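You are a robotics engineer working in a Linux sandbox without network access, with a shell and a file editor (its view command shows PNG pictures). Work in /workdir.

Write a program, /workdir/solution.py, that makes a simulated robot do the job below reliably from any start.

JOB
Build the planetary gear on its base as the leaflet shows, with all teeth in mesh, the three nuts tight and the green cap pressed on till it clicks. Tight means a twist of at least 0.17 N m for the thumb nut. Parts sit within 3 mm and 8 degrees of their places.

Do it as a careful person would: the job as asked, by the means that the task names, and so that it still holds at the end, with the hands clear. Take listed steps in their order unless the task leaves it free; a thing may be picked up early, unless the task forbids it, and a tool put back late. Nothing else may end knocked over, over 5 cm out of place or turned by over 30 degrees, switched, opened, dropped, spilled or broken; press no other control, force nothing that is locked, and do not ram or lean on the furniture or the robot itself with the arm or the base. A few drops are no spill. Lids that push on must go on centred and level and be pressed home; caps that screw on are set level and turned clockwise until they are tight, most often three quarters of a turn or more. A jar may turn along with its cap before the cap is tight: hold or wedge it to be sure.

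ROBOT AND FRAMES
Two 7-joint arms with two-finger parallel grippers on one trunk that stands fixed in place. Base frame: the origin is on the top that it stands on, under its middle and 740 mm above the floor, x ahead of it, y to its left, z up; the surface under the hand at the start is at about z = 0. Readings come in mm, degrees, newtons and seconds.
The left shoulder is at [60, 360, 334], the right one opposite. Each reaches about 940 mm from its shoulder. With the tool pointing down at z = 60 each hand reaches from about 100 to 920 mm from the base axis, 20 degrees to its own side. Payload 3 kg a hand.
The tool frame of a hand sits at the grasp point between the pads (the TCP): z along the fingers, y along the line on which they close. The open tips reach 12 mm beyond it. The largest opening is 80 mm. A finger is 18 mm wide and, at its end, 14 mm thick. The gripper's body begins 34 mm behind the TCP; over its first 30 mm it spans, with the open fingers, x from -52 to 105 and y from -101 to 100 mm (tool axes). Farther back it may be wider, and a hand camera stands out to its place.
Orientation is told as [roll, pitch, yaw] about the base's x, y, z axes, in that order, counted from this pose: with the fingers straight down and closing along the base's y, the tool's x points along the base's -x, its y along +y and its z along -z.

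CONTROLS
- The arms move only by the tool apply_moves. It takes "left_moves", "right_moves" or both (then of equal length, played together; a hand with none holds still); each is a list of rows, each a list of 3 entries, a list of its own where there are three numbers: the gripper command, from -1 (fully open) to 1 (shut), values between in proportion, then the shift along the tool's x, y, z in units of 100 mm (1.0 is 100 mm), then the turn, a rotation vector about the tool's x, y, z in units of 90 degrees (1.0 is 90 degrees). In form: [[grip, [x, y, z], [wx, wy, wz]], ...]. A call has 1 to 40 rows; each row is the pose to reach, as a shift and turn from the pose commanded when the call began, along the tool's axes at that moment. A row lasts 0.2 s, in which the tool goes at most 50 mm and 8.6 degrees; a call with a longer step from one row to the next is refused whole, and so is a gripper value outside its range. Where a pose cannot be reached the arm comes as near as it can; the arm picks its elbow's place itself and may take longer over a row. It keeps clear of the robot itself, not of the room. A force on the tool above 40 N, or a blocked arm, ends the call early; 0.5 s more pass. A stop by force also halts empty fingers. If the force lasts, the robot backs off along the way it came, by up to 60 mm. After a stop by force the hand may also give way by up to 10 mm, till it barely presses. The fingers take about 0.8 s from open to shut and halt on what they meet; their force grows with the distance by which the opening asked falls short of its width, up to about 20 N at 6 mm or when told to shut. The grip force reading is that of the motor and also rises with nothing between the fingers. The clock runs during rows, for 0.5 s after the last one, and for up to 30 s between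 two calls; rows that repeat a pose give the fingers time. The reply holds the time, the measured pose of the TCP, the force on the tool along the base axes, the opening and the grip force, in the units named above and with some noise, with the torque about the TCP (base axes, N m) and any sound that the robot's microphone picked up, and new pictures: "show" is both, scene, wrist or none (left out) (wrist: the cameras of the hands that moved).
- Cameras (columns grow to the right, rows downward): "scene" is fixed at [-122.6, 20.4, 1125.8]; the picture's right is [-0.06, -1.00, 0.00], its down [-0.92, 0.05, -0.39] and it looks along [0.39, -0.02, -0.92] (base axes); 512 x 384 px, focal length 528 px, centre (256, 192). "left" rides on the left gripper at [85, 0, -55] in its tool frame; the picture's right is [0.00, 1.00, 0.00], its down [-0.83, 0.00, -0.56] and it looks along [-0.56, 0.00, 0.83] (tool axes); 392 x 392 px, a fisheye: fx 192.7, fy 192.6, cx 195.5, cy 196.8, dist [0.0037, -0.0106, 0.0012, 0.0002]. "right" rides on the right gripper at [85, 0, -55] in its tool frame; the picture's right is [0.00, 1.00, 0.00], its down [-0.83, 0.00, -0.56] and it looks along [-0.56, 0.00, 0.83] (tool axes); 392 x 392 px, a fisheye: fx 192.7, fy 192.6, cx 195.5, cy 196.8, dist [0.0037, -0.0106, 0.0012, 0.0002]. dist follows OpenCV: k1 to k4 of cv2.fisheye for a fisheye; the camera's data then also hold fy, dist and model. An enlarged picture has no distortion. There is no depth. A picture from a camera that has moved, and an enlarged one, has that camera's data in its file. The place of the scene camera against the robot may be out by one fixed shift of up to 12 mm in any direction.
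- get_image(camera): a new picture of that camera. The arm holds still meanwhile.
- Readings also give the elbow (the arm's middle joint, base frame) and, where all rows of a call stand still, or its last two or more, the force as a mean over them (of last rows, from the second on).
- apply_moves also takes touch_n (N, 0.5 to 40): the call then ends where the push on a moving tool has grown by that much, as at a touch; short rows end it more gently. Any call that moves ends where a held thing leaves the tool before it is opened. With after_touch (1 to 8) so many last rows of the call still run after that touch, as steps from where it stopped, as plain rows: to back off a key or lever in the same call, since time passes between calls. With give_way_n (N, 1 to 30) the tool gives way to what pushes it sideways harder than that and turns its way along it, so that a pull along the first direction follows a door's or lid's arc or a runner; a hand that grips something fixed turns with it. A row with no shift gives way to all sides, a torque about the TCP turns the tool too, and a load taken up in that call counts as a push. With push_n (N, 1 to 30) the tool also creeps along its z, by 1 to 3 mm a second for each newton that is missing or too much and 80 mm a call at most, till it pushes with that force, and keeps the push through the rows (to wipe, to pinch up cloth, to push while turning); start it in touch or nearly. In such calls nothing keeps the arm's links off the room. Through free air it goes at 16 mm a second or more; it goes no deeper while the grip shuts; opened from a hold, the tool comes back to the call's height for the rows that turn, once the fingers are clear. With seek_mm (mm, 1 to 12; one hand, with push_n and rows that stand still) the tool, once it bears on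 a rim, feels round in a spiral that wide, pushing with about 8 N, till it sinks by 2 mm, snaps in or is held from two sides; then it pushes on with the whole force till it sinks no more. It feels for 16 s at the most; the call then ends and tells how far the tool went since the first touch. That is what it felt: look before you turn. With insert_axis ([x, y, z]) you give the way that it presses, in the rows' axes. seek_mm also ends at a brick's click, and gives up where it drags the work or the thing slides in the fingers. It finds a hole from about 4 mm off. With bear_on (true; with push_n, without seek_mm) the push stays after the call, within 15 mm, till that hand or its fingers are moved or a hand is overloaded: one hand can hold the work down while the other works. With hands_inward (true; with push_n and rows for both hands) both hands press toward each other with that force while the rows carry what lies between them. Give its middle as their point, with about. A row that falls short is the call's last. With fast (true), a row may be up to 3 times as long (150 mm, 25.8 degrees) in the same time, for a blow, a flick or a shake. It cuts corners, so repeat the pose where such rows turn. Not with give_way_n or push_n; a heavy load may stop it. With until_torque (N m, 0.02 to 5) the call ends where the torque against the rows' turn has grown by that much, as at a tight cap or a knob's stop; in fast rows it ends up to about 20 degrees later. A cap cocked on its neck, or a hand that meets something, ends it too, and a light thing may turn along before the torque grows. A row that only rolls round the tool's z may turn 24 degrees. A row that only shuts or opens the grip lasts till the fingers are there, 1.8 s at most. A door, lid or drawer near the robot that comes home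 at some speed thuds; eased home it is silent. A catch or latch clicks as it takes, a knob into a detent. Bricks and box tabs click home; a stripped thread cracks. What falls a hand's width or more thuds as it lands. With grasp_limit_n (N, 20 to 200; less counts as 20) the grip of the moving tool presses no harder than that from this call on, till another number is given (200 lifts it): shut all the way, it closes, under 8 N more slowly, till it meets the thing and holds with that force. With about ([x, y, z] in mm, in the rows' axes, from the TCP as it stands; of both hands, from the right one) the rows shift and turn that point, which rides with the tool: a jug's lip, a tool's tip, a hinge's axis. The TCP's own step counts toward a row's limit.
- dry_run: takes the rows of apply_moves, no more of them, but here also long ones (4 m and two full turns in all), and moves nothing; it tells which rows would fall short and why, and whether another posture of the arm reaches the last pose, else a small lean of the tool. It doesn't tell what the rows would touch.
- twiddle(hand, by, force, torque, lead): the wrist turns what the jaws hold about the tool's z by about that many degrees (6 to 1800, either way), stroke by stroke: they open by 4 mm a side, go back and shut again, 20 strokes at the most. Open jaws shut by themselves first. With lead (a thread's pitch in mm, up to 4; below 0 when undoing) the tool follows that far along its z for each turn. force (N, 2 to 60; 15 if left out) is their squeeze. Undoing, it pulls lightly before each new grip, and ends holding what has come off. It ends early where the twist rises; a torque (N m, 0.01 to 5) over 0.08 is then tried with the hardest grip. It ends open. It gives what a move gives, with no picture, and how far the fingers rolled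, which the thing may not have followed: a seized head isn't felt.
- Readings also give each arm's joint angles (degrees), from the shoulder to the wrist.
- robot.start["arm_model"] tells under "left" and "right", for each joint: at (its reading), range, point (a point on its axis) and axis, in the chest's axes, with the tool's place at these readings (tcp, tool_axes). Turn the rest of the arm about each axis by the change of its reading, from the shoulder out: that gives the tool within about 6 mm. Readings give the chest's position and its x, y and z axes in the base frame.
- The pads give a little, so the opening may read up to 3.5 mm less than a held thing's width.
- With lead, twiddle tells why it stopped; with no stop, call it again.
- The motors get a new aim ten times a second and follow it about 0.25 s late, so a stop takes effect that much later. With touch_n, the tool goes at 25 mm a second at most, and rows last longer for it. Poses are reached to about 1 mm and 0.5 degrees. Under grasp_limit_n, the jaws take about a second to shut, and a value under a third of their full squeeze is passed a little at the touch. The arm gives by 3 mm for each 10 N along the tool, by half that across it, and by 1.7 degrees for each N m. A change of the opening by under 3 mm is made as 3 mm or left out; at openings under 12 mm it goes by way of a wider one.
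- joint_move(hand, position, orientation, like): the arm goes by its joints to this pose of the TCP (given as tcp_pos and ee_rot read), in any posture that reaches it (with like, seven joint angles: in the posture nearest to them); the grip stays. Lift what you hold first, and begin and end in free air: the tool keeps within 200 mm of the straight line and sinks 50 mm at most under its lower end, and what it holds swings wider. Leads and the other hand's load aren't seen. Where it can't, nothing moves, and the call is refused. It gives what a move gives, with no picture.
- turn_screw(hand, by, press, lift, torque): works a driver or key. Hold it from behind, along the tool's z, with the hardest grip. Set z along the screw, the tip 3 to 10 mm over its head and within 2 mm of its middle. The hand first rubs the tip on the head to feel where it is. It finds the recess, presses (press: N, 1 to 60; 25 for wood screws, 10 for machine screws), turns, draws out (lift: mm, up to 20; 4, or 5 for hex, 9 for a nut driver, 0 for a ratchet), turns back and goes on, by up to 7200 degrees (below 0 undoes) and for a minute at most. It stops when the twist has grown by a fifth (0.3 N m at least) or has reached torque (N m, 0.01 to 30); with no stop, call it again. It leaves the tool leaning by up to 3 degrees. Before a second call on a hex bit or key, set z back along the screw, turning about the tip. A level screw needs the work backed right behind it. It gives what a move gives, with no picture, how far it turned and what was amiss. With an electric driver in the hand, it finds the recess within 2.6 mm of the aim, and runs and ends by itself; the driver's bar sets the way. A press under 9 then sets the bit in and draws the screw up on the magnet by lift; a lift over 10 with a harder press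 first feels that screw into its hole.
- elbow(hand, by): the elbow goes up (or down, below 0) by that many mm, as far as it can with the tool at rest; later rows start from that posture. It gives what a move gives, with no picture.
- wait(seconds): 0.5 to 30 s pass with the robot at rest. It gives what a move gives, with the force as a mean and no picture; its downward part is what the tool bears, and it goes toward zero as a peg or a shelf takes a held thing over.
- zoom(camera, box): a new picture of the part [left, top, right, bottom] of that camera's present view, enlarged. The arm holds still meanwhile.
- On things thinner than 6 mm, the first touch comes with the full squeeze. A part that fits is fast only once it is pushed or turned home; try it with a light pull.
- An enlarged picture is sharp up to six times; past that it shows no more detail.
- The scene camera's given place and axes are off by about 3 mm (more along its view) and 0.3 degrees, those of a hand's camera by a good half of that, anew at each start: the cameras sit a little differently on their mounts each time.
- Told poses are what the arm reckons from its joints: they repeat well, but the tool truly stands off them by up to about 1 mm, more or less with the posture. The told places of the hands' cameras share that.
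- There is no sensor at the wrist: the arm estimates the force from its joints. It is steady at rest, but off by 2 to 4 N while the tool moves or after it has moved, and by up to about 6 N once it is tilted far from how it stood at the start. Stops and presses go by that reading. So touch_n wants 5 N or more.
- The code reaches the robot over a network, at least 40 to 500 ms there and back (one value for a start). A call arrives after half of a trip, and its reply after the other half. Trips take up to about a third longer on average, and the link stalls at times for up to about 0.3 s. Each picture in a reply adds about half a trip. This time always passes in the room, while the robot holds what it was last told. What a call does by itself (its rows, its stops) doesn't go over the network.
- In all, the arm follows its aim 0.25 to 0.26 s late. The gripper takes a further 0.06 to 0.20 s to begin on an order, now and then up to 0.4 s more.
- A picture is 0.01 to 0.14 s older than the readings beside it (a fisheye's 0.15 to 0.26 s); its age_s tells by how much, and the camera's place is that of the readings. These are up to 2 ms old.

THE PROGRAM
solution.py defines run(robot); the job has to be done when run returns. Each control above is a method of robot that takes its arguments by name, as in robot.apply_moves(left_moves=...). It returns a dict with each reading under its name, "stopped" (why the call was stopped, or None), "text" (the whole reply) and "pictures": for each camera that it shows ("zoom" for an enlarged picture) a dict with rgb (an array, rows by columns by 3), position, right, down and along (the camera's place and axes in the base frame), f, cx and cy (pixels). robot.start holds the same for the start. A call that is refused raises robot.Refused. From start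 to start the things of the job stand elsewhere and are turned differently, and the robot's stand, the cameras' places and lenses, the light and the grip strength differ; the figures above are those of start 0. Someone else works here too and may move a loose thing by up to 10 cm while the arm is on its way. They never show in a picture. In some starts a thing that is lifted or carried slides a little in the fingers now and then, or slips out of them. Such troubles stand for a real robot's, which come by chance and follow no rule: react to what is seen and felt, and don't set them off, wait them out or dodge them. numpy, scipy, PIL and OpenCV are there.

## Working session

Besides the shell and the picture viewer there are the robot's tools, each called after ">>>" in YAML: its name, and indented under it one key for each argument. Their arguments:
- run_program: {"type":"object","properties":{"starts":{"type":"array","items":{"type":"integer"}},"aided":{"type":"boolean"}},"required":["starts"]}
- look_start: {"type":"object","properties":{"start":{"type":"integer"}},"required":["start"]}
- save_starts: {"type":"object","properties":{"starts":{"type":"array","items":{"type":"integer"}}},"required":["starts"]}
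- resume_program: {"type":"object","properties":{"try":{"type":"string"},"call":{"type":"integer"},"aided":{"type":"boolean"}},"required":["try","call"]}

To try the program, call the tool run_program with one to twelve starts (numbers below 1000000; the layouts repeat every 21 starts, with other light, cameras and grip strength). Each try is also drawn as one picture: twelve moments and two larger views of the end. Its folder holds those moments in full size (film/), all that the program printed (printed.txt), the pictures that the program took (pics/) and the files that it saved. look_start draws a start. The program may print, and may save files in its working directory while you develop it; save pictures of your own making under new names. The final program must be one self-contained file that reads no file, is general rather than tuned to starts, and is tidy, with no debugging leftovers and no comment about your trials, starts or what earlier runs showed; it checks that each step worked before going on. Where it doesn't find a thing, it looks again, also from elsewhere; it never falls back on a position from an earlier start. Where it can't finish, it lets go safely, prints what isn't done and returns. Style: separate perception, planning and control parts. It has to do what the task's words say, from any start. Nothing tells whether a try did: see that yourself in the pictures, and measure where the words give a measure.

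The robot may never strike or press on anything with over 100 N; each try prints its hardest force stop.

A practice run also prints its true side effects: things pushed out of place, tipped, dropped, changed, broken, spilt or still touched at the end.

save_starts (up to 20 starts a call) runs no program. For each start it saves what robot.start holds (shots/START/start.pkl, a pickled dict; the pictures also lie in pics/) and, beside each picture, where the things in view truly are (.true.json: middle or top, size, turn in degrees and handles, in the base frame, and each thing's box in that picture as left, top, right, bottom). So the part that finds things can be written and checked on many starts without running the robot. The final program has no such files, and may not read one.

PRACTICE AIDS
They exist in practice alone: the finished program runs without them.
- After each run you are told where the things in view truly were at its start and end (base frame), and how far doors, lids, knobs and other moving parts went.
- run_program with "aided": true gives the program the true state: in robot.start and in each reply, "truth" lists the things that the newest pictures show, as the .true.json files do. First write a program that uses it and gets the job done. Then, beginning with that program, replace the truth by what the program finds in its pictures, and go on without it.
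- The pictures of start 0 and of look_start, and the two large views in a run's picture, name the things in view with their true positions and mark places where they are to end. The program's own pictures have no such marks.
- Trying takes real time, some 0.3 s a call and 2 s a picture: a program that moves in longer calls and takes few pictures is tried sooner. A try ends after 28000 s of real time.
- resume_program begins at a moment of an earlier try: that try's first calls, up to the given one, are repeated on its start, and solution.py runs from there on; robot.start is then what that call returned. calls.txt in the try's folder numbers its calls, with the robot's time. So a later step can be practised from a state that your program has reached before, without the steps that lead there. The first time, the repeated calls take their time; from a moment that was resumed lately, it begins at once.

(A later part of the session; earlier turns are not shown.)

```bash
cd /workdir/dev; cat p2_view.py p3_find.py
```

```text
# =============================================================================
# Perception: pictures and model fitting
# =============================================================================

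def sample(image, pixels):
    cells = np.clip(np.round(pixels), 0, np.array(image.shape[1::-1]) - 1).astype(int)
    return image[cells[..., 1], cells[..., 0]]


class View:
    """A picture with its camera: pose (columns: right, down, along) and lens."""

    BINS = 12
    FISHEYE_RIM = 1.05
    OPPONENTS = np.array([[0.33, 0.33, 0.33], [0.7, -0.7, 0.0], [0.35, 0.35, -0.7]], np.float32)

    def __init__(self, picture, pose):
        self.rgb, self.pose = picture["rgb"], pose
        self.focal = np.array([picture["f"], picture.get("fy", picture["f"])])
        self.centre = np.array([picture["cx"], picture["cy"]]) - 0.5
        self.distortion = picture["dist"] if picture.get("model") == "fisheye" else None
        self.valid = np.ones(self.rgb.shape[:2], bool)
        if self.distortion is not None:
            rows, columns = np.indices(self.valid.shape)
            self.valid = np.hypot(columns - self.centre[0], rows - self.centre[1]) < self.FISHEYE_RIM * self.focal[0]

    def project(self, points):
        local = (np.asarray(points, float) - self.pose.p) @ self.pose.R
        if self.distortion is None:
            return self.centre + self.focal * local[..., :2] / np.maximum(local[..., 2:], 1e-3)
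        radius = np.maximum(np.linalg.norm(local[..., :2], axis=-1, keepdims=True), 1e-9)
        angle = np.arctan2(radius, local[..., 2:])
        bent = angle * (1 + sum(k * angle ** (2 * n + 2) for n, k in enumerate(self.distortion)))
        return self.centre + self.focal * local[..., :2] * bent / radius

    def shows(self, pixels, margin=3):
        size = np.array(self.rgb.shape[1::-1])
        return ((pixels >= margin) & (pixels <= size - 1 - margin)).all(-1) & sample(self.valid, pixels)

    def scale(self, point):
        """Pixels per mm around a point."""
        pixels = self.project(point + np.vstack([np.zeros(3), np.eye(3)]))
        return norm(pixels[1:] - pixels[0]) / math.sqrt(2)

    @cached_property
    def gradients(self):
        image = cv2.GaussianBlur(np.sqrt(self.rgb.astype(np.float32) + 25) @ self.OPPONENTS.T, (0, 0), 0.9)
        return [cv2.Scharr(image, cv2.CV_32F, *order, scale=25 / 32) for order in ((1, 0), (0, 1))]

    @cached_property
    def faint(self):
        """Edge strength that just stands out from the picture's grain."""
        gx, gy = self.gradients
        strength = np.sqrt((gx ** 2 + gy ** 2).sum(-1))
        return 1.0 + 2.5 * float(np.percentile(strength[self.valid], 30))

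    def edge_maps(self, slack):
        """For each direction, how surely such an edge lies within slack pixels (0 to 1)."""
        gx, gy = self.gradients
        total = (gx ** 2 + gy ** 2).sum(-1) + 1e-6
        maps = []
        for angle in np.arange(self.BINS) * np.pi / self.BINS:
            across = ((gx * math.cos(angle) + gy * math.sin(angle)) ** 2).sum(-1)
            strength = np.sqrt(across) * (across / total) ** 3
            sure = strength / (strength + 2 * self.faint)
            if slack > 0.7:
                size = 2 * round(slack) + 1
                sure = (sure + cv2.dilate(sure, cv2.getStructuringElement(cv2.MORPH_ELLIPSE, (size, size)))) / 2
            maps.append(np.pad((sure * self.valid)[1:-1, 1:-1], 1))
        return np.array(maps)

    def edge_strength(self, pixels, normals):
        """Strength of the picture's edges across the normals, at pixels (rows) x (columns) x 2."""
        grid = pixels.astype(np.float32)
        gx, gy = (cv2.remap(g, grid[..., 0], grid[..., 1], cv2.INTER_CUBIC) for g in self.gradients)
        across = ((gx * normals[:, None, :1] + gy * normals[:, None, 1:]) ** 2).sum(-1)
        return np.sqrt(across) * across / ((gx ** 2 + gy ** 2).sum(-1) + 1e-6)

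    def trace(self, points, tangents):
        """Pixels of edge points, and the edges' normals in the picture."""
        pixels = self.project(points)
        along = self.project(points + 0.1 * tangents) - pixels
        return pixels, along[:, ::-1] * [1, -1] / np.maximum(np.linalg.norm(along, axis=1), 1e-9)[:, None]


def visible_edges(view, body, others=(), everywhere=False):
    """Points and tangents, in the body's frame, of the edges that the view shows (or would, were it wider)."""
    eye = view.pose.p
    points, tangents, probes = body.shape.edges(body.pose.inverse().apply(eye))
    probes = body.pose.apply(probes)
    rays = (probes - eye) / np.linalg.norm(probes - eye, axis=1)[:, None]
    seen = np.abs((rays * (tangents @ body.pose.R.T)).sum(1)) < 0.96
    if not everywhere:
        seen &= view.shows(view.project(probes))
    for blocker in [body] + [other for other in others if other is not body]:
        seen[seen] = ~blocker.hides(probes[seen], eye)
    return points[seen], tangents[seen]


def edge_offsets(view, pixels, normals, reach):
    """For each pixel, the offset along its normal to the likeliest edge, and that edge's strength."""
    offsets = np.arange(-math.ceil(2 * reach) - 1, math.ceil(2 * reach) + 2) / 2
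    strength = view.edge_strength(pixels[:, None] + normals[:, None] * offsets[:, None], normals)
    before, middle, after = strength[:, :-2], strength[:, 1:-1], strength[:, 2:]
    merit = np.sqrt(middle) * ((middle >= before) & (middle > after)) * np.exp(-(offsets[1:-1] / reach) ** 2)
    best = np.arange(len(pixels)), merit.argmax(1)
    fraction = (before - after)[best] / np.minimum(2 * (before - 2 * middle + after)[best], -1e-6)
    return offsets[1:-1][best[1]] + np.clip(fraction, -0.5, 0.5) / 2, middle[best] * (merit[best] > 0)


def search(view, bodies, others, shifts, turns, slack, points=500, everywhere=False):
    """Moves the bodies together by that turn (about the first one) and shift at which their edges
    fall best on the picture's. slack (mm) is how far an edge may be off. Returns the score, 0 to 1."""
    starts = [body.pose for body in bodies]
    centre = starts[0].p
    maps = view.edge_maps(slack * view.scale(centre))
    best = (0.0, starts)
    for turn in turns:
        poses = [Pose(turn @ start.R, centre + turn @ (start.p - centre)) for start in starts]
        for body, pose in zip(bodies, poses):
            body.pose = pose
        edges = [visible_edges(view, body, list(bodies) + list(others), everywhere) for body in bodies]
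        spots = np.vstack([pose.apply(p) for pose, (p, _) in zip(poses, edges)])
        tangents = np.vstack([t @ pose.R.T for pose, (_, t) in zip(poses, edges)])
        if len(spots) < 12:
            continue
        every = slice(None, None, 1 + len(spots) // points)
        pixels, normals = view.trace(spots[every], tangents[every])
        bins = np.round(np.arctan2(normals[:, 1], normals[:, 0]) / np.pi * view.BINS).astype(int) % view.BINS
        slopes = np.stack([view.project(spots[every] + step) - pixels for step in np.eye(3)], 1)
        scores = sum(sample(maps[b], pixel + shifts @ slope) for b, pixel, slope in zip(bins, pixels, slopes)) / len(bins)
        if scores.max() > best[0]:
            best = (float(scores.max()), [pose.shifted(shifts[scores.argmax()]) for pose in poses])
    for body, pose in zip(bodies, best[1]):
        body.pose = pose
    return best[0]


def grid(step, *spans):
    """Shifts on a grid; each span is a vector, covered in both directions."""
    axes = [np.outer(np.linspace(-1, 1, 2 * math.ceil(norm(span) / step) + 1), span) for span in spans]
    return np.array([sum(parts) for parts in itertools.product(*axes)])


def turns_about(axis, span, step):
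    return [rotation(np.asarray(axis) * angle) for angle in np.arange(-span, span + step / 2, step)]


class Freedom:
    """A small motion that some bodies may have made together, away from where they are expected.
    spread: standard deviations of the shifts along and the turns about the frame's axes."""

    def __init__(self, bodies, spread, frame):
        self.bodies, self.frame = bodies, frame
        self.spread = np.maximum(np.array(spread, float), 1e-3)
        self.amount = np.zeros(6)

    def slopes(self, points):
        """Motion of the points for each unit of the six amounts."""
        axes = self.frame.R.T[:, None]
        return np.concatenate([np.broadcast_to(axes, (3, len(points), 3)),
                               np.cross(axes, points - self.frame.p) * np.pi / 180])

    def advance(self, step):
        self.amount += step
        motion = self.frame @ Pose(rotation(step[3:]), step[:3]) @ self.frame.inverse()
        for body in self.bodies:
            body.pose = motion @ body.pose
        self.frame = self.frame.shifted(self.frame.R @ step[:3])


def refine(view, freedoms, others=(), reaches=(1.6, 1.2, 0.9, 0.7, 0.5, 0.5, 0.5)):
    """Fits the bodies of the freedoms to the picture's edges, looking within reaches (mm) of them.
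    Returns, for each body, the share of its visible edges that the picture bears out."""
    bodies = list({id(body): body for freedom in freedoms for body in freedom.bodies}.values())
    prior = np.concatenate([freedom.spread ** -2 for freedom in freedoms])
    support = {}
    for stage, reach in enumerate(reaches):
        if stage % 3 == 0:
            edges = [visible_edges(view, body, bodies + list(others)) for body in bodies]
        matrix = np.diag(prior)
        pull = -prior * np.concatenate([freedom.amount for freedom in freedoms])
        for body, (points, tangents) in zip(bodies, edges):
            support[body] = 0.0
            if len(points) < 8:
                continue
            points = body.pose.apply(points)
            pixels, normals = view.trace(points, tangents @ body.pose.R.T)
            scale = view.scale(points.mean(0))
            window = max(reach * scale, 1.0 + reach)
            offsets, strength = edge_offsets(view, pixels, normals, window)
            noise = max(0.3, 0.1 * scale) * math.sqrt(max(1.0, len(points) / 80))
            weights = (np.clip(strength / view.faint - 0.5, 0, 3) / 3
                       / (1 + (offsets / (0.6 * window)) ** 2) ** 2 / noise ** 2)
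            gain = np.stack([((view.project(points + 0.1 * step) - pixels) * normals).sum(1) * 10
                             for step in np.eye(3)], 1)
            slopes = np.concatenate([(freedom.slopes(points) * gain).sum(-1) * (body in freedom.bodies)
                                     for freedom in freedoms])
            matrix += slopes * weights @ slopes.T
            pull += slopes @ (weights * offsets)
            support[body] = float(np.mean((strength > view.faint) & (np.abs(offsets) < max(0.9, 0.4 * scale))))
        for freedom, step in zip(freedoms, np.linalg.solve(matrix, pull).reshape(-1, 6)):
            freedom.advance(step)
    return support


# =============================================================================
# Perception: finding things on the table
# =============================================================================

PAINT = {    # hue from, hue to, least saturation, relative to the grey of the table
    "ring": (195, 250, 0.22), "bridge": (10, 30, 0.55), "planet": (31, 58, 0.42), "sun": (-18, 11, 0.42),
    "cap": (95, 175, 0.28), "nut": (33, 58, 0.4), "bush": (12, 34, 0.3)}
SEARCH_ORDER = ("ring", "bridge", "wheel", "planet", "sun", "cap", "nut", "bush", "carrier")
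LEAST_SCORE = {"planet": 0.78, "carrier": 0.3}
TABLE_HALF_WIDTH = 595.0
UPRIGHT = np.array([0.0, 0.0, 1.0])


def level_grid(span, step):
    return grid(step, [span, 0, 0], [0, span, 0])


class Overhead(View):
    """A hand camera's picture, redrawn as if the camera looked straight down at the table."""

    CELL = 2.0

    def __init__(self, view, blockers):
        eye = view.pose.p
        reach = 1.35 * eye[2]
        xs = np.arange(max(60, eye[0] - reach), min(700, eye[0] + reach), self.CELL)
        ys = np.arange(eye[1] - reach, eye[1] + reach, self.CELL)
        self.floor = np.stack(np.broadcast_arrays(xs[:, None], ys, 0.0), -1)
        pixels = view.project(self.floor).astype(np.float32)
        picture = {"rgb": cv2.remap(view.rgb, pixels[..., 0], pixels[..., 1], cv2.INTER_CUBIC),
                   "f": eye[2] / self.CELL, "cx": (eye[1] - ys[0]) / self.CELL + 0.5,
                   "cy": (eye[0] - xs[0]) / self.CELL + 0.5}
        super().__init__(picture, Pose([[0, 1, 0], [1, 0, 0], [0, 0, -1]], eye))
        self.valid = view.shows(pixels)
        self.slant = np.linalg.norm(self.floor - eye, axis=-1) / eye[2]
        for body in blockers:
            self.leave_out(body)
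        smooth = cv2.GaussianBlur(self.rgb.astype(np.float32), (0, 0), 0.8)
        grey = np.median(smooth[self.valid & (self.slant < 1.12)], axis=0)
        self.hue, self.saturation, self.value = cv2.split(cv2.cvtColor(smooth / grey, cv2.COLOR_RGB2HSV))

    def leave_out(self, body, margin=3):
        """Marks what a known body covers, and margin (cells) around it, as not to be searched."""
        hidden = body.hides(self.floor.reshape(-1, 3), self.pose.p).reshape(self.valid.shape)
        self.valid &= cv2.dilate(hidden.astype(np.uint8), np.ones((2 * margin + 1,) * 2, np.uint8)) == 0

    def painted(self, kind):
        """Where the picture has the kind's colour; the wheel and the leaflet are white."""
        if kind not in PAINT:
            return (self.value > 1.35) & (self.saturation < 0.25)
        first, last, least = PAINT[kind]
        return ((self.hue - first) % 360 < last - first) & (self.saturation > least) & (self.value > 0.4)

    def by_colour(self, kind):
        """The patch of the kind's colour that is most like its footprint: (score, part)."""
        shape = SHAPES[kind]
        span = np.arange(-math.ceil(shape.radius / self.CELL) - 5, math.ceil(shape.radius / self.CELL) + 6)
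        xy = np.stack(np.meshgrid(span, span), -1) * self.CELL * (1 - shape.height / self.pose.p[2])
        share = np.mean([shape.covers(xy @ about_z(angle)[:2, :2]) for angle in range(0, 120, 7)], axis=0)
        painted = self.painted(kind).astype(np.float32)
        match = (cv2.filter2D(painted * self.valid, -1, share / (share ** 2).sum())
                 - cv2.filter2D(painted, -1, (share == 0) / (share == 0).sum())) / self.slant ** 0.5
        cell = np.unravel_index(match.argmax(), match.shape)
        middle = self.floor[cell] + (self.pose.p - self.floor[cell]) * 0.7 * shape.height / self.pose.p[2]
        return float(match[cell]), Part(kind, Pose.upright(middle * [1, 1, 0]))

    def by_outline(self, kind, turns):
        """The place where the kind's edges fall best on the picture's: (score, part)."""
        places = self.floor[::2, ::2][(self.valid & (self.slant < 1.45))[::2, ::2]]
        if not len(places):
            return 0.0, None
        part = Part(kind, Pose.upright(places[np.linalg.norm(places - self.pose.p, axis=1).argmin()]))
        search(self, [part], [], places - part.pose.p, turns, 2.5, points=160, everywhere=True)
        return self.settle(part, 4.0, turns_about(UPRIGHT, 6, 2)), part

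    def settle(self, part, span, turns):
        return search(self, [part], [], level_grid(span, 1.0), turns, 0.0, everywhere=True)


def find_base(overheads):
    score, base = max((top.by_outline("base", turns_about(UPRIGHT, 12, 3)) for top in overheads),
                      key=lambda found: found[0])
    return base if score > 0.3 else None


def find_leaflet(overheads):
    """The leaflet's white board: bright just inside its foot and sides, and not just outside."""
    foot = [(0, y, 0) for y in range(-200, 201, 20)]
    sides = [(x, y, 0) for x in range(10, 130, 15) for y in (-211, 211)]
    inward = np.array([(6, 0, 0)] * len(foot) + [(0, -6 * np.sign(y), 0) for _, y, _ in sides])
    border = np.array(foot + sides)
    places = np.array(list(itertools.product(np.arange(400, 640, 4.0), np.arange(-360, 360, 5.0), [0.0])))
    best = (0.0, None)
    for yaw in np.arange(-15, 15.1, 1.5):
        pose = Pose.upright(np.zeros(3), yaw) @ LEAFLET_LEAN
        scores = np.zeros(len(places))
        for top, sign in itertools.product(overheads, (1, -1)):
            pixels = top.project(places[:, None] + pose.apply(border + sign * inward))
            scores += sign * sample(np.pad((top.painted("leaflet") & top.valid)[1:-1, 1:-1], 1), pixels).mean(1)
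        if scores.max() > best[0]:
            best = (scores.max(), Body(LEAFLET, pose.shifted(places[scores.argmax()])))
    return best[1] if best[0] > 0.3 else None


def find_parts(overheads, base, known, wanted):
    """Up to wanted[kind] parts of each kind that lie around the base, other than the known bodies."""
    parts, overheads = [], [copy.copy(top) for top in overheads]
    for top in overheads:
        top.valid = top.valid & (np.abs(top.floor[..., 1] - base.pose.p[1]) < TABLE_HALF_WIDTH)
        for body in known:
            top.leave_out(body, 4)
    for kind in SEARCH_ORDER:
        turns = turns_about(UPRIGHT, PERIOD.get(kind, 0) / 2, 5)
        if kind == "carrier":
            for top in overheads:
                top.leave_out(base, 1)
        for _ in range(wanted[kind]):
            sightings = [(*(top.by_outline(kind, turns[::2]) if kind == "carrier" else top.by_colour(kind)), top)
                         for top in overheads]
            score, part, top = max(sightings, key=lambda found: found[0])
            if score < LEAST_SCORE.get(kind, 0.45):
                break
            if kind != "carrier":
                top.settle(part, 10.0 if kind == "bridge" else 4.0, turns)
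            parts.append(part)
            for top in overheads:
                top.leave_out(part)
    return parts


# =============================================================================
# Perception: close looks
# =============================================================================

SUN_HEXAGON = Shape(SHAPES["sun"].prisms[-1:], 0.8)


def tell_hexagon(view, sun, others):
    """A sun's teeth repeat twice as often as the flats of its hexagon: picks the turn that fits those."""
    top = Body(SUN_HEXAGON, sun.pose)
    search(view, [top], others, level_grid(0.3, 0.3), [np.eye(3), rotation(30 * sun.pose.R[:, 2])], 0.0)
    sun.pose = Pose(top.pose.R, sun.pose.p)


def locate_loose(view, part, others):
    """Fits a part that lies flat, near where it is thought to be. Returns its support, 0 to 1."""
    turns = {"planet": (15, 3), "sun": (15, 3), "carrier": (15, 3), "ring": (8, 1), "bridge": (8, 1)}
    search(view, [part], others, level_grid(12.0, 1.0), turns_about(UPRIGHT, *turns.get(part.kind, (0, 1))), 0.6)
    turn = 3.0 if part.kind in PERIOD else 0.0
    support = refine(view, [Freedom([part], [2, 2, 0.5, 0.2, 0.2, turn], part.pose)], others)[part]
    if part.kind == "sun":
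        tell_hexagon(view, part, others)
    return support


def locate_gear(view, base, built, others, doubt):
    """Fits the base with what is built on it; doubt (mm) is how far off it may be. Returns the supports."""
    bodies = [base] + list(built)
    search(view, bodies, others, level_grid(doubt, 0.7), turns_about(UPRIGHT, 2.0 * (doubt > 4), 1.0), 0.4)
    whole = Freedom(bodies, [1.5, 1.5, 0.6, 0.15, 0.15, 0.6], base.pose.raised(40))
    each = [Freedom([part], play_of(part.kind), part.pose) for part in built]
    return refine(view, [whole] + each, others)


def play_of(kind):
    """How far a part in the gear may have shifted and turned since it was last seen."""
    turn = {"ring": 0.2, "bridge": 0.2, "carrier": 1.0, "planet": 2.0, "sun": 2.0}.get(kind, 0.0)
    return [0.3, 0.3, 0.15, 0.2, 0.2, turn]


def locate_held(view, part, tool, others):
    """Fits the part in the fingers, where it may have slid or swung. Returns its support."""
    expected = part.pose
    twist = {"planet": 9, "sun": 3, "carrier": 4, "ring": 3, "bridge": 2}.get(part.kind, 0)
    twists = turns_about(UPRIGHT, twist, max(twist / 3, 0.1))
    along, across, down = tool.R.T
    search(view, [part], others, grid(0.5, 2.5 * along, 0.5 * across), twists, 0.3)
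    support = refine(view, [Freedom([part], [1.0, 0.3, 0.4, 0.5, 0.5, twist], tool)], others)[part]
    if support > 0.75:
        return support
    still, part.pose = part.pose, expected
    swings = [swing @ turn for swing in turns_about(across, 15, 3) for turn in twists[::3]]
    search(view, [part], others, grid(1.0, 10 * along, 8 * down, 1.0 * across), swings, 0.6)
    slid = refine(view, [Freedom([part], [2.0, 0.5, 2.0, 1.5, 3.0, twist], tool)], others)[part]
    if slid < support + 0.1:
        part.pose = still
        return support
    return slid
```

```bash
cd /workdir/dev; cat p4_plan.py
```

```text
# =============================================================================
# Planning: the gear
# =============================================================================

class Slot:
    """A part's place in the gear, in the base's frame.
    entry: height above its seat at which the part first meets others; on: the slot that centres it;
    meshes: (slot, ratio) pairs that tell how far it must turn when those are turned."""

    def __init__(self, name, kind, height, entry, yaw=0.0, offset=(0, 0, 0), on=None, meshes=()):
        self.name, self.kind, self.entry, self.on, self.meshes = name, kind, entry, on, meshes
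        self.pose = Pose.upright(offset, yaw).raised(height)


def leaflet_steps():
    """The leaflet's steps; each is a list of slots that may be filled in any order."""
    steps, sun = [[Slot("bush", "bush", PLATE_TOP, 14.0)]], None
    for stage, level in ((1, PLATE_TOP), (2, PLATE_TOP + STAGE_HEIGHT)):
        carrier = Slot(f"carrier {stage}", "carrier", level + 9, 5.0, 60, on=sun, meshes=[(sun, 1)] if sun else [])
        ring = Slot(f"ring {stage}", "ring", level, POST_TOP - level)
        planets = [Slot(f"planet {stage}{letter}", "planet", level + 14, 17.0, angle + 15, polar(PIN_CIRCLE, angle),
                        carrier, [(carrier, -2)]) for letter, angle in zip("abc", (60, 180, 300))]
        sun = Slot(f"sun {stage}", "sun", level + 14, 10.0, on=carrier,
                   meshes=[(carrier, 2)] + [(planet, -1 / 3) for planet in planets])
        steps += [[carrier], [ring], planets, [sun]]
    bridge = Slot("bridge", "bridge", 62.0, POST_TOP - 62.0)
    nuts = [Slot(f"nut {letter}", "nut", 77.5, POST_TOP - 77.5, offset=polar(POST_CIRCLE, angle))
            for letter, angle in zip("abc", (0, 120, 240))]
    wheel = Slot("wheel", "wheel", 71.0, 5.0, on=sun)
    return steps + [[bridge], nuts, [wheel], [Slot("cap", "cap", 91.0, 8.0, on=wheel)]]


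class Table:
    """What is known of the things on the table."""

    BACKLASH = 2.0

    def __init__(self, shoulders):
        self.columns = [Body(COLUMN, Pose.upright(p * [1, 1, 0])) for p in [*shoulders, np.zeros(3)]]
        self.base = self.leaflet = None
        self.loose, self.built = [], {}

    def things(self, but=None):
        """All that the hands must keep off."""
        known = [self.base, self.leaflet, *self.loose, *self.built.values()]
        return [body for body in known if body is not None and body is not but]

    def wanted(self):
        """How many parts of each kind are not built in yet."""
        return {kind: count - sum(slot.kind == kind for slot in self.built) for kind, count in COUNT.items()}

    def turn_of(self, slot):
        """How far the slot's part is turned from where the leaflet has it."""
        return wrap(self.built[slot].pose.yaw - self.base.pose.yaw - slot.pose.yaw, PERIOD.get(slot.kind, 1e-9))

    def goal(self, slot):
        """Where the slot's part must go, given how the parts that it sits on and meshes with really lie."""
        pose = self.base.pose @ slot.pose
        position = pose.p
        if slot.on:
            support = self.built[slot.on].pose.p
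            position = support + about_z(self.turn_of(slot.on)) @ (position - (self.base.pose @ slot.on.pose).p)
        turn = sum(ratio * self.turn_of(other) for other, ratio in slot.meshes)
        return Pose.upright(position, pose.yaw + turn - np.clip(turn, -self.BACKLASH, self.BACKLASH))

    def level(self):
        """Sets the gear upright again at its known heights, keeping where its parts lie on the base."""
        fitted = self.base.pose
        self.base.pose = Pose.upright(fitted.raised(40).p * [1, 1, 0], fitted.yaw)
        for slot, part in self.built.items():
            local = fitted.inverse() @ part.pose
            part.pose = self.base.pose @ Pose.upright([*local.p[:2], slot.pose.p[2]], local.yaw)


# =============================================================================
# Planning: grips and routes
# =============================================================================

ROUND_GRIPS = {    # width, height of the finger tips above the part's foot
    "bush": (28.0, 2.2), "planet": (18.0, 12.5), "sun": (23.7, 12.0), "nut": (24.2, 5.0), "wheel": (51.8, 17.5),
    "cap": (21.2, 9.5)}
GRIP_ROOM, RELEASE_ROOM = 15.0, 7.0    # how much wider than a part the fingers open


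class Grip:
    """The tool's pose in a part's frame, and the width of what the fingers hold."""

    def __init__(self, place, yaw, width, tips, lean=0.0):
        turn = about_z(yaw) @ rotation([0, lean, 0]) @ DOWN
        lowest_corner = turn @ [-9.0 * (lean > 0), 0, TIP]
        self.pose, self.width, self.lean = Pose(turn, place + tips * UPRIGHT - lowest_corner), width, lean

    def opening(self, room):
        return min(80.0, self.width + room)


def building_grips(kind):
    """Upright grips by which a part can be put into the gear."""
    if kind == "carrier":    # across two of its pins
        return [Grip(polar(PIN_CIRCLE / 2, a), a + flip, 70.4, 11.0) for a in (60, 180, 300) for flip in (0, 180)]
    if kind == "ring":       # by its wall, between the lugs
        return [Grip(polar(59.2, a), a + flip, 13.5, 15.0)
                for a in range(5, 360, 10) if 20 < a % 120 < 100 for flip in (90, 270)]
    if kind == "bridge":     # across an arm, near the middle
        return [Grip(polar(34.0, a), a + flip, 16.1, 9.0) for a in (0, 120, 240) for flip in (0, 180)]
    if kind == "sun":        # by two flats of its hexagon
        return [Grip(np.zeros(3), a, 14.8, 20.7) for a in range(30, 360, 60)]
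    return [Grip(np.zeros(3), a, *ROUND_GRIPS[kind]) for a in range(0, 360, 10)]


def leaning_grips(kind):
    """Grips for a part that lies too near the arm's foot, or the gear, for an upright hand."""
    if kind not in ROUND_GRIPS:
        return []
    return [Grip(np.zeros(3), yaw, *ROUND_GRIPS[kind], lean)
            for lean in (12, 20, 28, 36, 44, 51, 57) for yaw in range(0, 360, 10)]


def surface_of(bodies):
    return np.vstack([body.surface for body in bodies] + [np.zeros((0, 3))])


def load_box(part, tool):
    local = tool.inverse().apply(part.surface)
    return np.r_[local[:, 0].min(), local[:, 0].max(), local[:, 1].min(), local[:, 1].max(), local[:, 2].max() + 12]


def clearance(tool, boxes, points, upward=1.0):
    """Least gap from the hand's boxes to the points and the table; gaps along the tool count upward times."""
    corners = np.vstack([boxes[:, [i, j, 4]] for i in (0, 1) for j in (2, 3)])
    least = upward * tool.apply(corners)[:, 2].min()
    local = (points - tool.p) @ tool.R
    x, y, z = local[(np.abs(local[:, :2]).max(1, initial=0) < 190) & (local[:, 2] < boxes[:, 4].max() + 30)].T[..., None]
    gaps = np.max([boxes[:, 0] - x, x - boxes[:, 1], boxes[:, 2] - y, y - boxes[:, 3], upward * (z - boxes[:, 4])], 0)
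    return float(gaps.min(initial=least))


class Reach:
    """Where an arm works well, in polar terms around its shoulder."""

    def __init__(self, shoulder):
        self.shoulder = shoulder * [1, 1, 0]

    def split(self, tool):
        """Distance and bearing from the shoulder, height, the wrist's turn, and the tool's lean (3 numbers)."""
        offset, upright = tool.p - self.shoulder, Pose(tool.R @ DOWN, tool.p)
        wrist = wrap(upright.yaw - bearing(offset) - 45) + 45
        lean = Rotation.from_matrix(about_z(-upright.yaw) @ upright.R).as_rotvec(degrees=True)
        return np.r_[norm(offset[:2]), bearing(offset), offset[2], wrist, lean]

    def join(self, terms):
        distance, heading, height, wrist = terms[:4]
        return Pose(about_z(heading + wrist) @ rotation(terms[4:]) @ DOWN,
                    self.shoulder + polar(distance, heading) + height * UPRIGHT)

    def strain(self, tool):
        """How awkward the pose is for the arm; infinite where it is out of reach."""
        distance, heading, _, wrist = self.split(tool)[:4]
        outward, sideways, up = about_z(-heading) @ -tool.R[:, 2]
        inward, aside = math.degrees(math.atan2(outward, up)), math.degrees(math.asin(sideways))
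        spare = inward - np.interp(distance, [110, 140, 180, 230, 275, 330, 500], [56, 48, 30, 15, 0, -18, -45])
        stretch = distance + 250 * outward
        if spare < 0 or stretch > 740 or abs(aside) > 30 or not -100 < wrist < 185:
            return math.inf
        return (max(0.0, 18 - spare) / 5 + max(0.0, stretch - 520) / 50 + ((wrist - 15) / 110) ** 2
                + math.hypot(inward, 1.5 * aside) / 8)

    def route(self, start, goal, boxes, points):
        """Legs from start to goal: up, round the shoulder as low as is safe, and down."""
        distance, angle = start.apart(goal)
        terms = np.linspace(self.split(start), self.split(goal), 2 + int(max(distance / 20, angle / 8)))
        heights = []
        for row in terms:
            tool = self.join(row)
            while clearance(tool, boxes, points) < 14 and tool.p[2] < 330:
                tool = tool.raised(4.0)
            heights.append(tool.p[2])
        heights = np.max([np.pad(heights, 1, "edge")[k:k + len(heights)] for k in range(3)], axis=0)
        terms[:, 2] = np.minimum(np.maximum.accumulate(heights), np.maximum.accumulate(heights[::-1])[::-1])
        across = [self.join(row) for row in terms]
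        return [[across[0]], across[1:], [goal]]


class Plan:
    """Take part with grip, by the arm on side, and put it at goal: into slot, or else down on the table."""

    def __init__(self, cost, side, part, grip, goal, slot=None):
        self.cost, self.side, self.part, self.grip, self.goal, self.slot = cost, side, part, grip, goal, slot
        self.grasp, self.release = part.pose @ grip.pose, goal @ grip.pose


class Planner:
    """Finds ways to fill slots, the easiest first."""

    def __init__(self, table, reaches):
        self.table, self.reaches = table, reaches

    def effort(self, side, tool, opening, points, least):
        """Cost of having the hand there: the arm's strain, and more the tighter the room is."""
        strain = self.reaches[side].strain(tool)
        if strain == math.inf:
            return strain
        room = clearance(tool, hand_boxes(opening), points, upward=4.0)
        return strain + 25 / min(room, 20) if room >= least else math.inf

    def obstacles(self, around, but=None):
        points = surface_of(self.table.things(but) + self.table.columns)
        return points[np.linalg.norm(points[:, :2] - around[:2], axis=1) < 280]

    def pickups(self, side, part, grips, instead=None):
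        points = self.obstacles(part.pose.p, but=instead or part)
        costs = [self.effort(side, part.pose @ grip.pose, grip.opening(GRIP_ROOM), points, 3.0) for grip in grips]
        return [(cost, grip) for cost, grip in zip(costs, grips) if cost < math.inf]

    def seatings(self, side, slots, grips):
        """For each grip, the (cost, goal, slot) at which the hand can let go of the part."""
        points = self.obstacles(self.table.base.pose.p)
        known, found = {}, {grip: [] for grip in grips}
        for slot in slots:
            goal = self.table.goal(slot)
            for turn, grip in itertools.product(range(0, 360, PERIOD.get(slot.kind, 10)), grips):
                turned = goal.turned(turn)
                tool = turned @ grip.pose
                key = (slot, *np.round(np.r_[tool.p, 50 * tool.R[:, 0]], 1))
                if key not in known:
                    known[key] = self.effort(side, tool, grip.opening(RELEASE_ROOM), points, 4.0)
                if known[key] < math.inf:
                    found[grip].append((known[key], turned, slot))
        return found

    def direct(self, slots, parts, sides):
        """Plans that take one of the parts straight to one of the slots."""
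        grips, plans = building_grips(slots[0].kind), []
        for side in sides:
            seatings = self.seatings(side, slots, grips)
            for part in parts:
                for cost, grip in self.pickups(side, part, grips):
                    options = [(more + abs(wrap(goal.yaw - part.pose.yaw)) / 200, goal, slot)
                               for more, goal, slot in seatings[grip]]
                    for more, goal, slot in sorted(options, key=lambda option: option[0])[:3]:
                        plans.append(Plan(cost + more, side, part, grip, goal, slot))
        return sorted(plans, key=lambda plan: plan.cost)

    def free_spots(self, part):
        """Places on the table with room for the part and the fingers around it."""
        middle = self.table.base.pose.p[1]
        spots = np.array(list(itertools.product(np.arange(200, 580, 20.0), middle + np.arange(-520, 521, 20.0), [0.0])))
        points = surface_of(self.table.things(but=part) + self.table.columns)[::5, :2]
        room = part.shape.radius + 28
        return [spot for spot in spots if np.linalg.norm(points - spot[:2], axis=1).min() > room]

    def relays(self, slots, parts, sides):
        """Plans that set a part down where an arm can take it to one of the slots."""
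        grips, plans = building_grips(slots[0].kind), []
        usable = {side: [grip for grip, seats in self.seatings(side, slots, grips).items() if seats]
                  for side in self.reaches}
        for part, side in itertools.product(parts, sides):
            shoulder = self.reaches[side].shoulder
            pickups = self.pickups(side, part, grips + leaning_grips(part.kind))
            pickups = sorted(pickups, key=lambda pickup: pickup[0])[:12]
            spots = [spot for spot in self.free_spots(part) if pickups and 310 < norm(spot - shoulder) < 640
                     and any(usable[taker] and 320 < norm(spot - reach.shoulder) < 620
                             for taker, reach in self.reaches.items())]
            enough = len(plans) + 20
            for spot in sorted(spots, key=lambda spot: norm(spot - part.pose.p))[:60]:
                swing = bearing(spot - shoulder) - bearing(part.pose.p - shoulder)
                moved = Part(part.kind, Pose.upright(spot, part.pose.yaw + swing))
                onward = [cost for taker in self.reaches for cost, _ in self.pickups(taker, moved, usable[taker], part)]
                if onward:
                    down = {grip: cost for cost, grip in self.pickups(side, moved, [g for _, g in pickups], part)}
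                    plans += [Plan(cost + (down[grip] + min(onward)) / 3, side, part, grip, moved.pose)
                              for cost, grip in pickups if grip in down]
                if len(plans) >= enough:
                    break
        return sorted(plans, key=lambda plan: plan.cost)
```

```bash
cd /workdir/dev; cat p5_arm.py p6_job.py
```

```text
# =============================================================================
# Control
# =============================================================================

class Trouble(Exception):
    """A step did not go as planned."""


def tool_pose(reply, side):
    turn = Rotation.from_euler("xyz", reply[f"{side}_ee_rot"], degrees=True).as_matrix()
    return Pose(turn @ DOWN, reply[f"{side}_tcp_pos"])


def camera_pose(picture):
    axes = np.array([picture["right"], picture["down"], picture["along"]]).T
    return Pose(Rotation.from_matrix(axes).as_matrix(), picture["position"])


def paced(waypoints, step, turn):
    """Poses along the waypoints, at most step (mm) and turn (degrees) apart, that start and end gently."""
    efforts = [max(np.divide(a.apart(b), (step, turn))) for a, b in zip(waypoints, waypoints[1:])]
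    marks = np.r_[0.0, np.cumsum(efforts)]
    if marks[-1] < 0.01:
        return []
    count = math.ceil(marks[-1]) + (2 if step > 8 else 0)
    strides = np.minimum(1.0, np.minimum(np.arange(1, count + 1), np.arange(count, 0, -1)) / (3 if step > 8 else 1))
    places = np.interp(np.cumsum(strides) / strides.sum() * marks[-1], marks, np.arange(len(marks)))
    index = np.minimum(places.astype(int), len(efforts) - 1)
    return [waypoints[i].toward(waypoints[i + 1], place - i) for i, place in zip(index, places)]


class Camera:
    """A hand's camera. Its place on the hand is calibrated on the open finger pads."""

    def __init__(self, robot, side):
        self.robot, self.side = robot, side
        self.sample = robot.start["pictures"][side]
        self.told = tool_pose(robot.start, side).inverse() @ camera_pose(self.sample)
        pads = Body(PadOutline(), Pose.upright(np.zeros(3)))
        view = View(self.sample, self.told)
        search(view, [pads], [], grid(0.7, *5.0 * np.eye(3)), [np.eye(3)], 0.4)
        refine(view, [Freedom([pads], [3, 3, 3, 0, 0, 0], pads.pose)], reaches=(1.0, 0.8, 0.6, 0.6))
        self.mount = self.told.shifted(-pads.pose.p)

    def look(self, tool, points=None):
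        """A picture, enlarged around the points if given, and the tool's pose as it was taken."""
        box = None if points is None else self.box_around(tool, points)
        if box is None:
            picture = self.robot.get_image(camera=self.side)["pictures"][self.side]
        else:
            picture = self.robot.zoom(camera=self.side, box=box)["pictures"]["zoom"]
        tool = camera_pose(picture) @ self.told.inverse()
        return View(picture, tool @ self.mount), tool

    def box_around(self, tool, points):
        """The part of the fisheye picture whose enlargement shows the points; None if they fill too much of it."""
        view = View(self.sample, tool @ self.mount)
        local = view.pose.inverse().apply(points)
        slopes = local[:, :2] / np.maximum(local[:, 2:], 1.0)
        middle, half = (slopes.min(0) + slopes.max(0)) / 2, max(np.ptp(slopes, axis=0).max() / 2, 0.2)
        if half > 0.85:
            return None
        corners = middle + half * np.array([[-1, -1], [1, -1], [-1, 1], [1, 1]])
        (a, b, c, d) = view.project(view.pose.apply(np.c_[corners, np.ones(4)]))
        box = [max(a[0], c[0]), max(a[1], b[1]), min(b[0], d[0]), min(c[1], d[1])]
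        return [int(edge) for edge in np.clip(np.round(box), 0, view.rgb.shape[0])]


class Arm:
    """An arm with its gripper. aim is the pose last commanded, tool the pose last measured."""

    def __init__(self, robot, side):
        self.robot, self.side = robot, side
        self.camera = Camera(robot, side)
        shoulder = np.array(robot.start["chest position"]) + robot.start["arm_model"][side]["point"][0]
        self.reach = Reach(shoulder)
        self.grip = -1.0
        self.read(robot.start)
        self.aim = self.tool

    def read(self, reply):
        self.reply = reply
        self.tool, self.opening = tool_pose(reply, self.side), reply[f"{self.side}_opening"]

    def rows(self, poses):
        steps = [self.aim.inverse() @ pose for pose in poses]
        return {f"{self.side}_moves": [
            [self.grip, (step.p / 100).tolist(), (Rotation.from_matrix(step.R).as_rotvec(degrees=True) / 90).tolist()]
            for step in steps]}

    def play(self, poses, **options):
        """Goes through the poses; returns why it was stopped, or None."""
        while poses:
            count = next((n for n, pose in enumerate(poses) if n == 40 or self.aim.apart(pose)[1] > 160), len(poses))
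            self.read(self.robot.apply_moves(**self.rows(poses[:count]), **options))
            self.aim, poses = poses[count - 1], poses[count:]
            if self.reply["stopped"] or set(options) - {"touch_n"}:
                self.aim = self.tool
                return self.reply["stopped"]
            if self.aim.apart(self.tool)[0] > 8:
                self.aim = self.tool
                return "fell short"
        return None

    def travel(self, legs, step=44.0, turn=7.8):
        """Goes along the legs through free air."""
        poses, start = [], self.aim
        for leg in legs:
            poses += paced([start] + leg, step, turn)
            start = leg[-1]
        stopped = self.play(poses)
        if stopped:
            raise Trouble(f"the {self.side} arm was stopped: {stopped}")

    def glide(self, goal, step=6.0):
        """A short, slow move through free air; it also tells where the arm's aim really is."""
        self.travel([[goal]], step, step / 2)
        self.aim = self.aim.toward(self.tool, 0.25)

    def feel(self, goal, step, force=8.0):
        """Moves toward the goal until the tool meets something; returns whether it did."""
        return self.play(paced([self.aim, goal], step, 2.0), touch_n=force) is not None

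    def reaches(self, poses):
        """Whether the arm could go through the poses."""
        return "fall short" not in self.robot.dry_run(**self.rows(poses))["text"]

    def open_to(self, opening):
        self.grip = 1 - opening / 40
        self.play([self.aim])

    def shut(self):
        self.grip = 1.0
        self.play([self.aim, self.aim])

    def holds(self, width):
        return width - 4.5 < self.opening < width + 2.5

    def fingers(self, tool):
        return finger_body(tool, self.opening)

    def twist(self, angle, lead, torque):
        self.read(self.robot.twiddle(hand=self.side, by=angle, lead=lead, torque=torque))
        self.aim, self.grip = self.tool, 1 - self.opening / 40


# =============================================================================
# The job
# =============================================================================

def overlook(x, y, z, lean=20.0, yaw=0.0):
    """A tool pose from which the hand's camera looks down at the table."""
    return Pose(about_z(yaw) @ rotation([0, lean, 0]) @ DOWN, [x, y, z])


class Job:
    SIGN = {"left": 1, "right": -1}
    TRIES = 2

    def __init__(self, robot):
        self.arms = {side: Arm(robot, side) for side in self.SIGN}
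        self.table = Table([arm.reach.shoulder for arm in self.arms.values()])
        self.planner = Planner(self.table, {side: arm.reach for side, arm in self.arms.items()})
        self.steps = leaflet_steps()
        self.parked = set()
        self.seen_gear = set()
        self.held = None    # (arm, part, grip, the part's pose in the tool's frame)

    # --- getting about ---

    def go(self, arm, goal):
        """Takes the hand, with what it holds, to the goal on a safe route."""
        boxes, load = hand_boxes(max(arm.opening, 40 * (1 - arm.grip))), None
        if self.held and self.held[0] is arm:
            _, load, _, in_tool = self.held
            load.pose = arm.aim @ in_tool
            boxes = np.vstack([boxes, load_box(load, arm.aim)])
        self.parked.discard(arm.side)
        arm.travel(arm.reach.route(arm.aim, goal, boxes, surface_of(self.table.things(but=load))))

    def park(self, arm):
        if arm.side not in self.parked:
            if arm.aim.p[2] < 200:
                self.go(arm, arm.aim.raised(200 - arm.aim.p[2]))
            self.go(arm, arm.reach.join([400, 45 * self.SIGN[arm.side], 300, 0, 0, 0, 0]))
            self.parked.add(arm.side)

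    def use(self, side):
        """The arm on that side, with the other one out of its way."""
        for arm in self.arms.values():
            if arm.side != side:
                self.park(arm)
        return self.arms[side]

    # --- looking for things ---

    def overhead(self, arm):
        view, tool = arm.camera.look(arm.tool)
        return Overhead(view, self.table.columns + [arm.fingers(tool)])

    def survey(self):
        """Finds the base, the leaflet and all loose parts; looks from more places while some are missing."""
        table, overheads = self.table, []
        for arm in sorted(self.arms.values(), key=lambda arm: self.SIGN[arm.side] * arm.aim.p[1]):
            arm.grip = -1.0
            self.go(arm, arm.aim.raised(max(0.0, (200 if table.leaflet else 330) - arm.aim.p[2])))
            self.go(arm, overlook(430, 300 * self.SIGN[arm.side], 330))
        overheads += [self.overhead(arm) for arm in self.arms.values()]
        for side, viewpoint in self.more_viewpoints():
            table.base = table.base or find_base(overheads)
            table.leaflet = table.leaflet or find_leaflet(overheads)
            if table.base and table.leaflet:
                table.loose = find_parts(overheads, table.base, [table.leaflet, *table.built.values()], table.wanted())
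                if len(table.loose) == sum(table.wanted().values()):
                    return
            if viewpoint is not None:
                arm = self.use(side)
                self.go(arm, viewpoint)
                overheads.append(self.overhead(arm))
        if not table.base:
            raise Trouble("the base is not to be seen")

    def more_viewpoints(self):
        middle = self.table.base.pose.p[1] if self.table.base else 0.0
        for x, aside, z in ((430, 120, 210), (450, 420, 220), (380, 60, 260)):
            for side, sign in self.SIGN.items():
                yield side, overlook(x, middle + sign * aside, z)
        yield None, None

    def sight(self, arm, part):
        """Takes a close look at a loose part, from above it."""
        view, tool = arm.camera.look(arm.tool, np.vstack([part.surface + step for step in level_grid(14, 28)]))
        others = [arm.fingers(tool), self.table.base] + [p for p in self.table.loose if p is not part]
        if locate_loose(view, part, others) < 0.5:
            raise Trouble(f"the {part.kind} is not where it was")

    def look_at_gear(self, arm, points, part=None):
        """Fits the gear, and the part in the fingers if given. Returns the supports and the tool's pose."""
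        view, tool = arm.camera.look(arm.tool, points)
        table, fingers = self.table, arm.fingers(tool)
        table.level()
        held = []
        if part:
            part.pose, held = tool @ self.held[3], [part]
        doubt = 2.5 if arm.side in self.seen_gear else 7.0
        support = {}
        if part:
            support[part] = locate_held(view, part, tool, [fingers])
        support.update(locate_gear(view, table.base, table.built.values(), [fingers] + held, doubt))
        self.seen_gear.add(arm.side)
        return support, tool

    # --- taking and placing ---

    def choose(self, slots, parts, sides, near=None):
        """The easiest plan that the arm can really follow: straight into the gear, or else by way of the table."""
        for find in (self.planner.direct, self.planner.relays):
            plans, refused = find(slots, parts, sides), []
            if near:
                plans.sort(key=lambda plan: plan.cost + near.apart(plan.grasp)[1] / 15)
            for plan in plans:
                if len(refused) == 14:
                    break
                if any(pose.apart(bad)[0] < 20 and pose.apart(bad)[1] < 7 and side == plan.side
                       for side, bad in refused for pose in (plan.grasp, plan.release)):
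                    continue
                arm = self.use(plan.side)
                if not arm.reaches([self.hover(plan), plan.grasp, plan.grasp.raised(40)]):
                    refused.append((plan.side, plan.grasp))
                elif not arm.reaches([self.hover(plan), plan.release.raised(60), plan.release]):
                    refused.append((plan.side, plan.release))
                else:
                    return plan
        return None

    @staticmethod
    def hover(plan):
        return plan.grasp.shifted(-(85 if plan.part.shape.radius > 60 else 50) * plan.grasp.R[:, 2])

    def fetch(self, slots):
        """Picks up a part for one of the slots; returns the plan for it."""
        kind = slots[0].kind
        for _ in range(4):
            plan = self.choose(slots, [part for part in self.table.loose if part.kind == kind], self.arms)
            if not plan:
                raise Trouble(f"no {kind} is within reach")
            arm = self.use(plan.side)
            arm.grip = 1 - plan.grip.opening(GRIP_ROOM) / 40
            self.go(arm, self.hover(plan))
            self.sight(arm, plan.part)
            plan = self.choose(slots, [plan.part], [arm.side], near=arm.aim)
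            if plan:
                self.grasp(arm, plan)
                return plan
        raise Trouble(f"there is no room to grip a {kind}")

    def grasp(self, arm, plan):
        part, grip = plan.part, plan.grip
        arm.grip = 1 - grip.opening(GRIP_ROOM) / 40
        above = plan.grasp.shifted(-(part.shape.height + 8) * plan.grasp.R[:, 2])
        if arm.aim.apart(above)[1] > 25:
            self.go(arm, self.hover(plan))
        arm.travel([[above]], 16.0, 6.0)
        if arm.feel(plan.grasp, 5.0) and arm.tool.apart(plan.grasp)[0] > 1.5:
            raise Trouble(f"the fingers met something above the {part.kind}")
        arm.shut()
        if not arm.holds(grip.width):
            raise Trouble(f"the fingers missed the {part.kind}")
        in_tool = arm.tool.inverse() @ part.pose
        self.held = (arm, part, grip, in_tool.shifted([0, grip.pose.inverse().p[1] - in_tool.p[1], 0]))

    def let_go(self, rise):
        arm, _, grip, _ = self.held
        arm.open_to(grip.opening(RELEASE_ROOM))
        self.held = None
        arm.travel([[arm.aim.shifted(-rise * arm.aim.R[:, 2])]], 16.0)

    def check_hold(self):
        arm, part, grip, _ = self.held
        if not arm.holds(grip.width):
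            raise Trouble(f"the {part.kind} slipped out of the fingers")

    def set_down(self, goal):
        """Puts the held part down on the table."""
        arm, part, _, in_tool = self.held
        release = goal @ in_tool.inverse()
        self.go(arm, release.raised(14))
        self.check_hold()
        arm.feel(release.raised(-1.0), 3.0, 6.0)
        part.pose = goal
        self.let_go(45.0)

    def line_up(self, plan):
        """Looks at the held part over its slot; returns the tool's pose with the part seated."""
        arm, part, grip, in_tool = self.held
        goal = self.turned_like(plan)
        big = part.shape.radius > 60
        self.go_over(arm, (goal @ in_tool.inverse()).raised(plan.slot.entry + (12 if big else 16)))
        self.check_hold()
        around = goal.p + np.c_[circle(max(part.shape.radius + 8, 40.0)), np.zeros(len(circle(max(part.shape.radius + 8, 40.0))))]
        part.pose = arm.tool @ in_tool
        support, tool = self.look_at_gear(arm, np.vstack([around, part.surface, part.surface + 8 * UPRIGHT]), part)
        if support[part] < 0.4:
            raise Trouble(f"the {part.kind} sits askew in the fingers")
        in_tool = tool.inverse() @ part.pose
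        self.held = (arm, part, grip, in_tool)
        return self.turned_like(plan) @ in_tool.inverse()

    def go_over(self, arm, pose):
        if norm((pose.p - arm.aim.p)[:2]) > 6:
            self.go(arm, pose.raised(5))
        arm.glide(pose)

    def turned_like(self, plan):
        """The slot's goal as now known, turned to the like position that the plan has chosen."""
        goal = self.table.goal(plan.slot)
        turn = plan.goal.yaw - goal.yaw
        return goal.turned(turn - wrap(turn, PERIOD.get(plan.slot.kind, 1e-9)))

    def lower(self, arm, seat, entry):
        """Lowers the held part toward its seat; returns how far short of it the part stopped."""
        arm.glide(seat.raised(entry + 7))
        arm.glide(seat.raised(entry + 2), 2.0)
        depth = min(entry, 5.0)
        if not arm.feel(seat.raised(entry - depth), 1.5) and entry > depth:
            arm.feel(seat, 4.0)
        return arm.tool.p[2] - seat.p[2]

    def insert(self, plan):
        """Seats the held part in its slot."""
        arm, slot = self.arms[plan.side], plan.slot
        for _ in range(3):
            seat = self.line_up(plan)
            if slot.kind == "wheel":
                short = self.find_flats(arm, seat, slot.entry)
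            else:
                short = self.lower(arm, seat, slot.entry)
            self.check_hold()
            if short < {"nut": slot.entry + 1.5, "cap": slot.entry - 2}.get(slot.kind, 1.3):
                return
        raise Trouble(f"the {slot.name} does not go into its place")

    def find_flats(self, arm, seat, entry):
        """The wheel's socket is hidden: tries it on the sun's hexagon at one turn after another."""
        for turn in range(0, 64, 7):
            short = self.lower(arm, seat.turned(turn), entry)
            if short < 1.3:
                break
            arm.glide(seat.turned(turn).raised(entry + 3), 3.0)
        return short

    def tighten(self, arm):
        for _ in range(4):
            arm.twist(1080, 1.0, 0.25)
            print(arm.reply["text"])
            if arm.reply["stopped"]:
                return
        raise Trouble("the nut does not get tight")

    def press_home(self, arm, cap):
        arm.shut()
        arm.glide(Pose(arm.aim.R, cap.pose.p + (cap.shape.height + TIP + 10) * UPRIGHT))
        arm.feel(arm.aim.raised(-12), 2.0, 6.0)
        arm.play([arm.aim] * 15, push_n=29)
        print(arm.reply["text"])
        arm.travel([[arm.aim.raised(30)]], 16.0)

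    def fill(self, slots):
        """Fills one of the slots, or brings a part for them within reach."""
        plan = self.fetch(slots)
        if not plan.slot:
            self.set_down(plan.goal)
            return
        arm, part, slot = self.arms[plan.side], plan.part, plan.slot
        self.insert(plan)
        if slot.kind == "nut":
            self.tighten(arm)
        seated = arm.tool @ self.held[3]
        part.pose = Pose.upright([*seated.p[:2], self.table.goal(slot).p[2]], seated.yaw)
        self.let_go(28.0)
        if slot.kind == "cap":
            self.press_home(arm, part)
        self.table.loose.remove(part)
        self.table.built[slot] = part
        support, _ = self.look_at_gear(arm, np.vstack([part.surface + step for step in level_grid(20, 40)]))
        if support[part] < 0.4:
            print(f"the {slot.name} looks out of place")

    def recover(self):
        """Puts down what is held and looks at everything anew."""
        if self.held:
            arm, part, grip, in_tool = self.held
            if arm.holds(grip.width):
                pose = arm.aim @ in_tool
                spots = [spot for spot in self.planner.free_spots(part) if 330 < norm(spot - arm.reach.shoulder) < 560]
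                self.set_down(Pose.upright(min(spots, key=lambda spot: norm(spot - pose.p)), pose.yaw))
            self.held = None
        self.survey()

    def build(self):
        for step in self.steps:
            troubles = 0
            while slots := [slot for slot in step if slot not in self.table.built]:
                try:
                    self.fill(slots)
                except Trouble as trouble:
                    print(trouble)
                    troubles += 1
                    if troubles == self.TRIES:
                        raise
                    self.recover()

    def withdraw(self):
        for arm in self.arms.values():
            self.park(arm)


def run(robot):
    job = Job(robot)
    try:
        job.survey()
        job.build()
        print("The gear is built.")
    except Trouble as trouble:
        missing = [slot.name for step in job.steps for slot in step if slot not in job.table.built]
        print(f"Stopped because {trouble}. Not done: {', '.join(missing)}.")
    job.withdraw()
```

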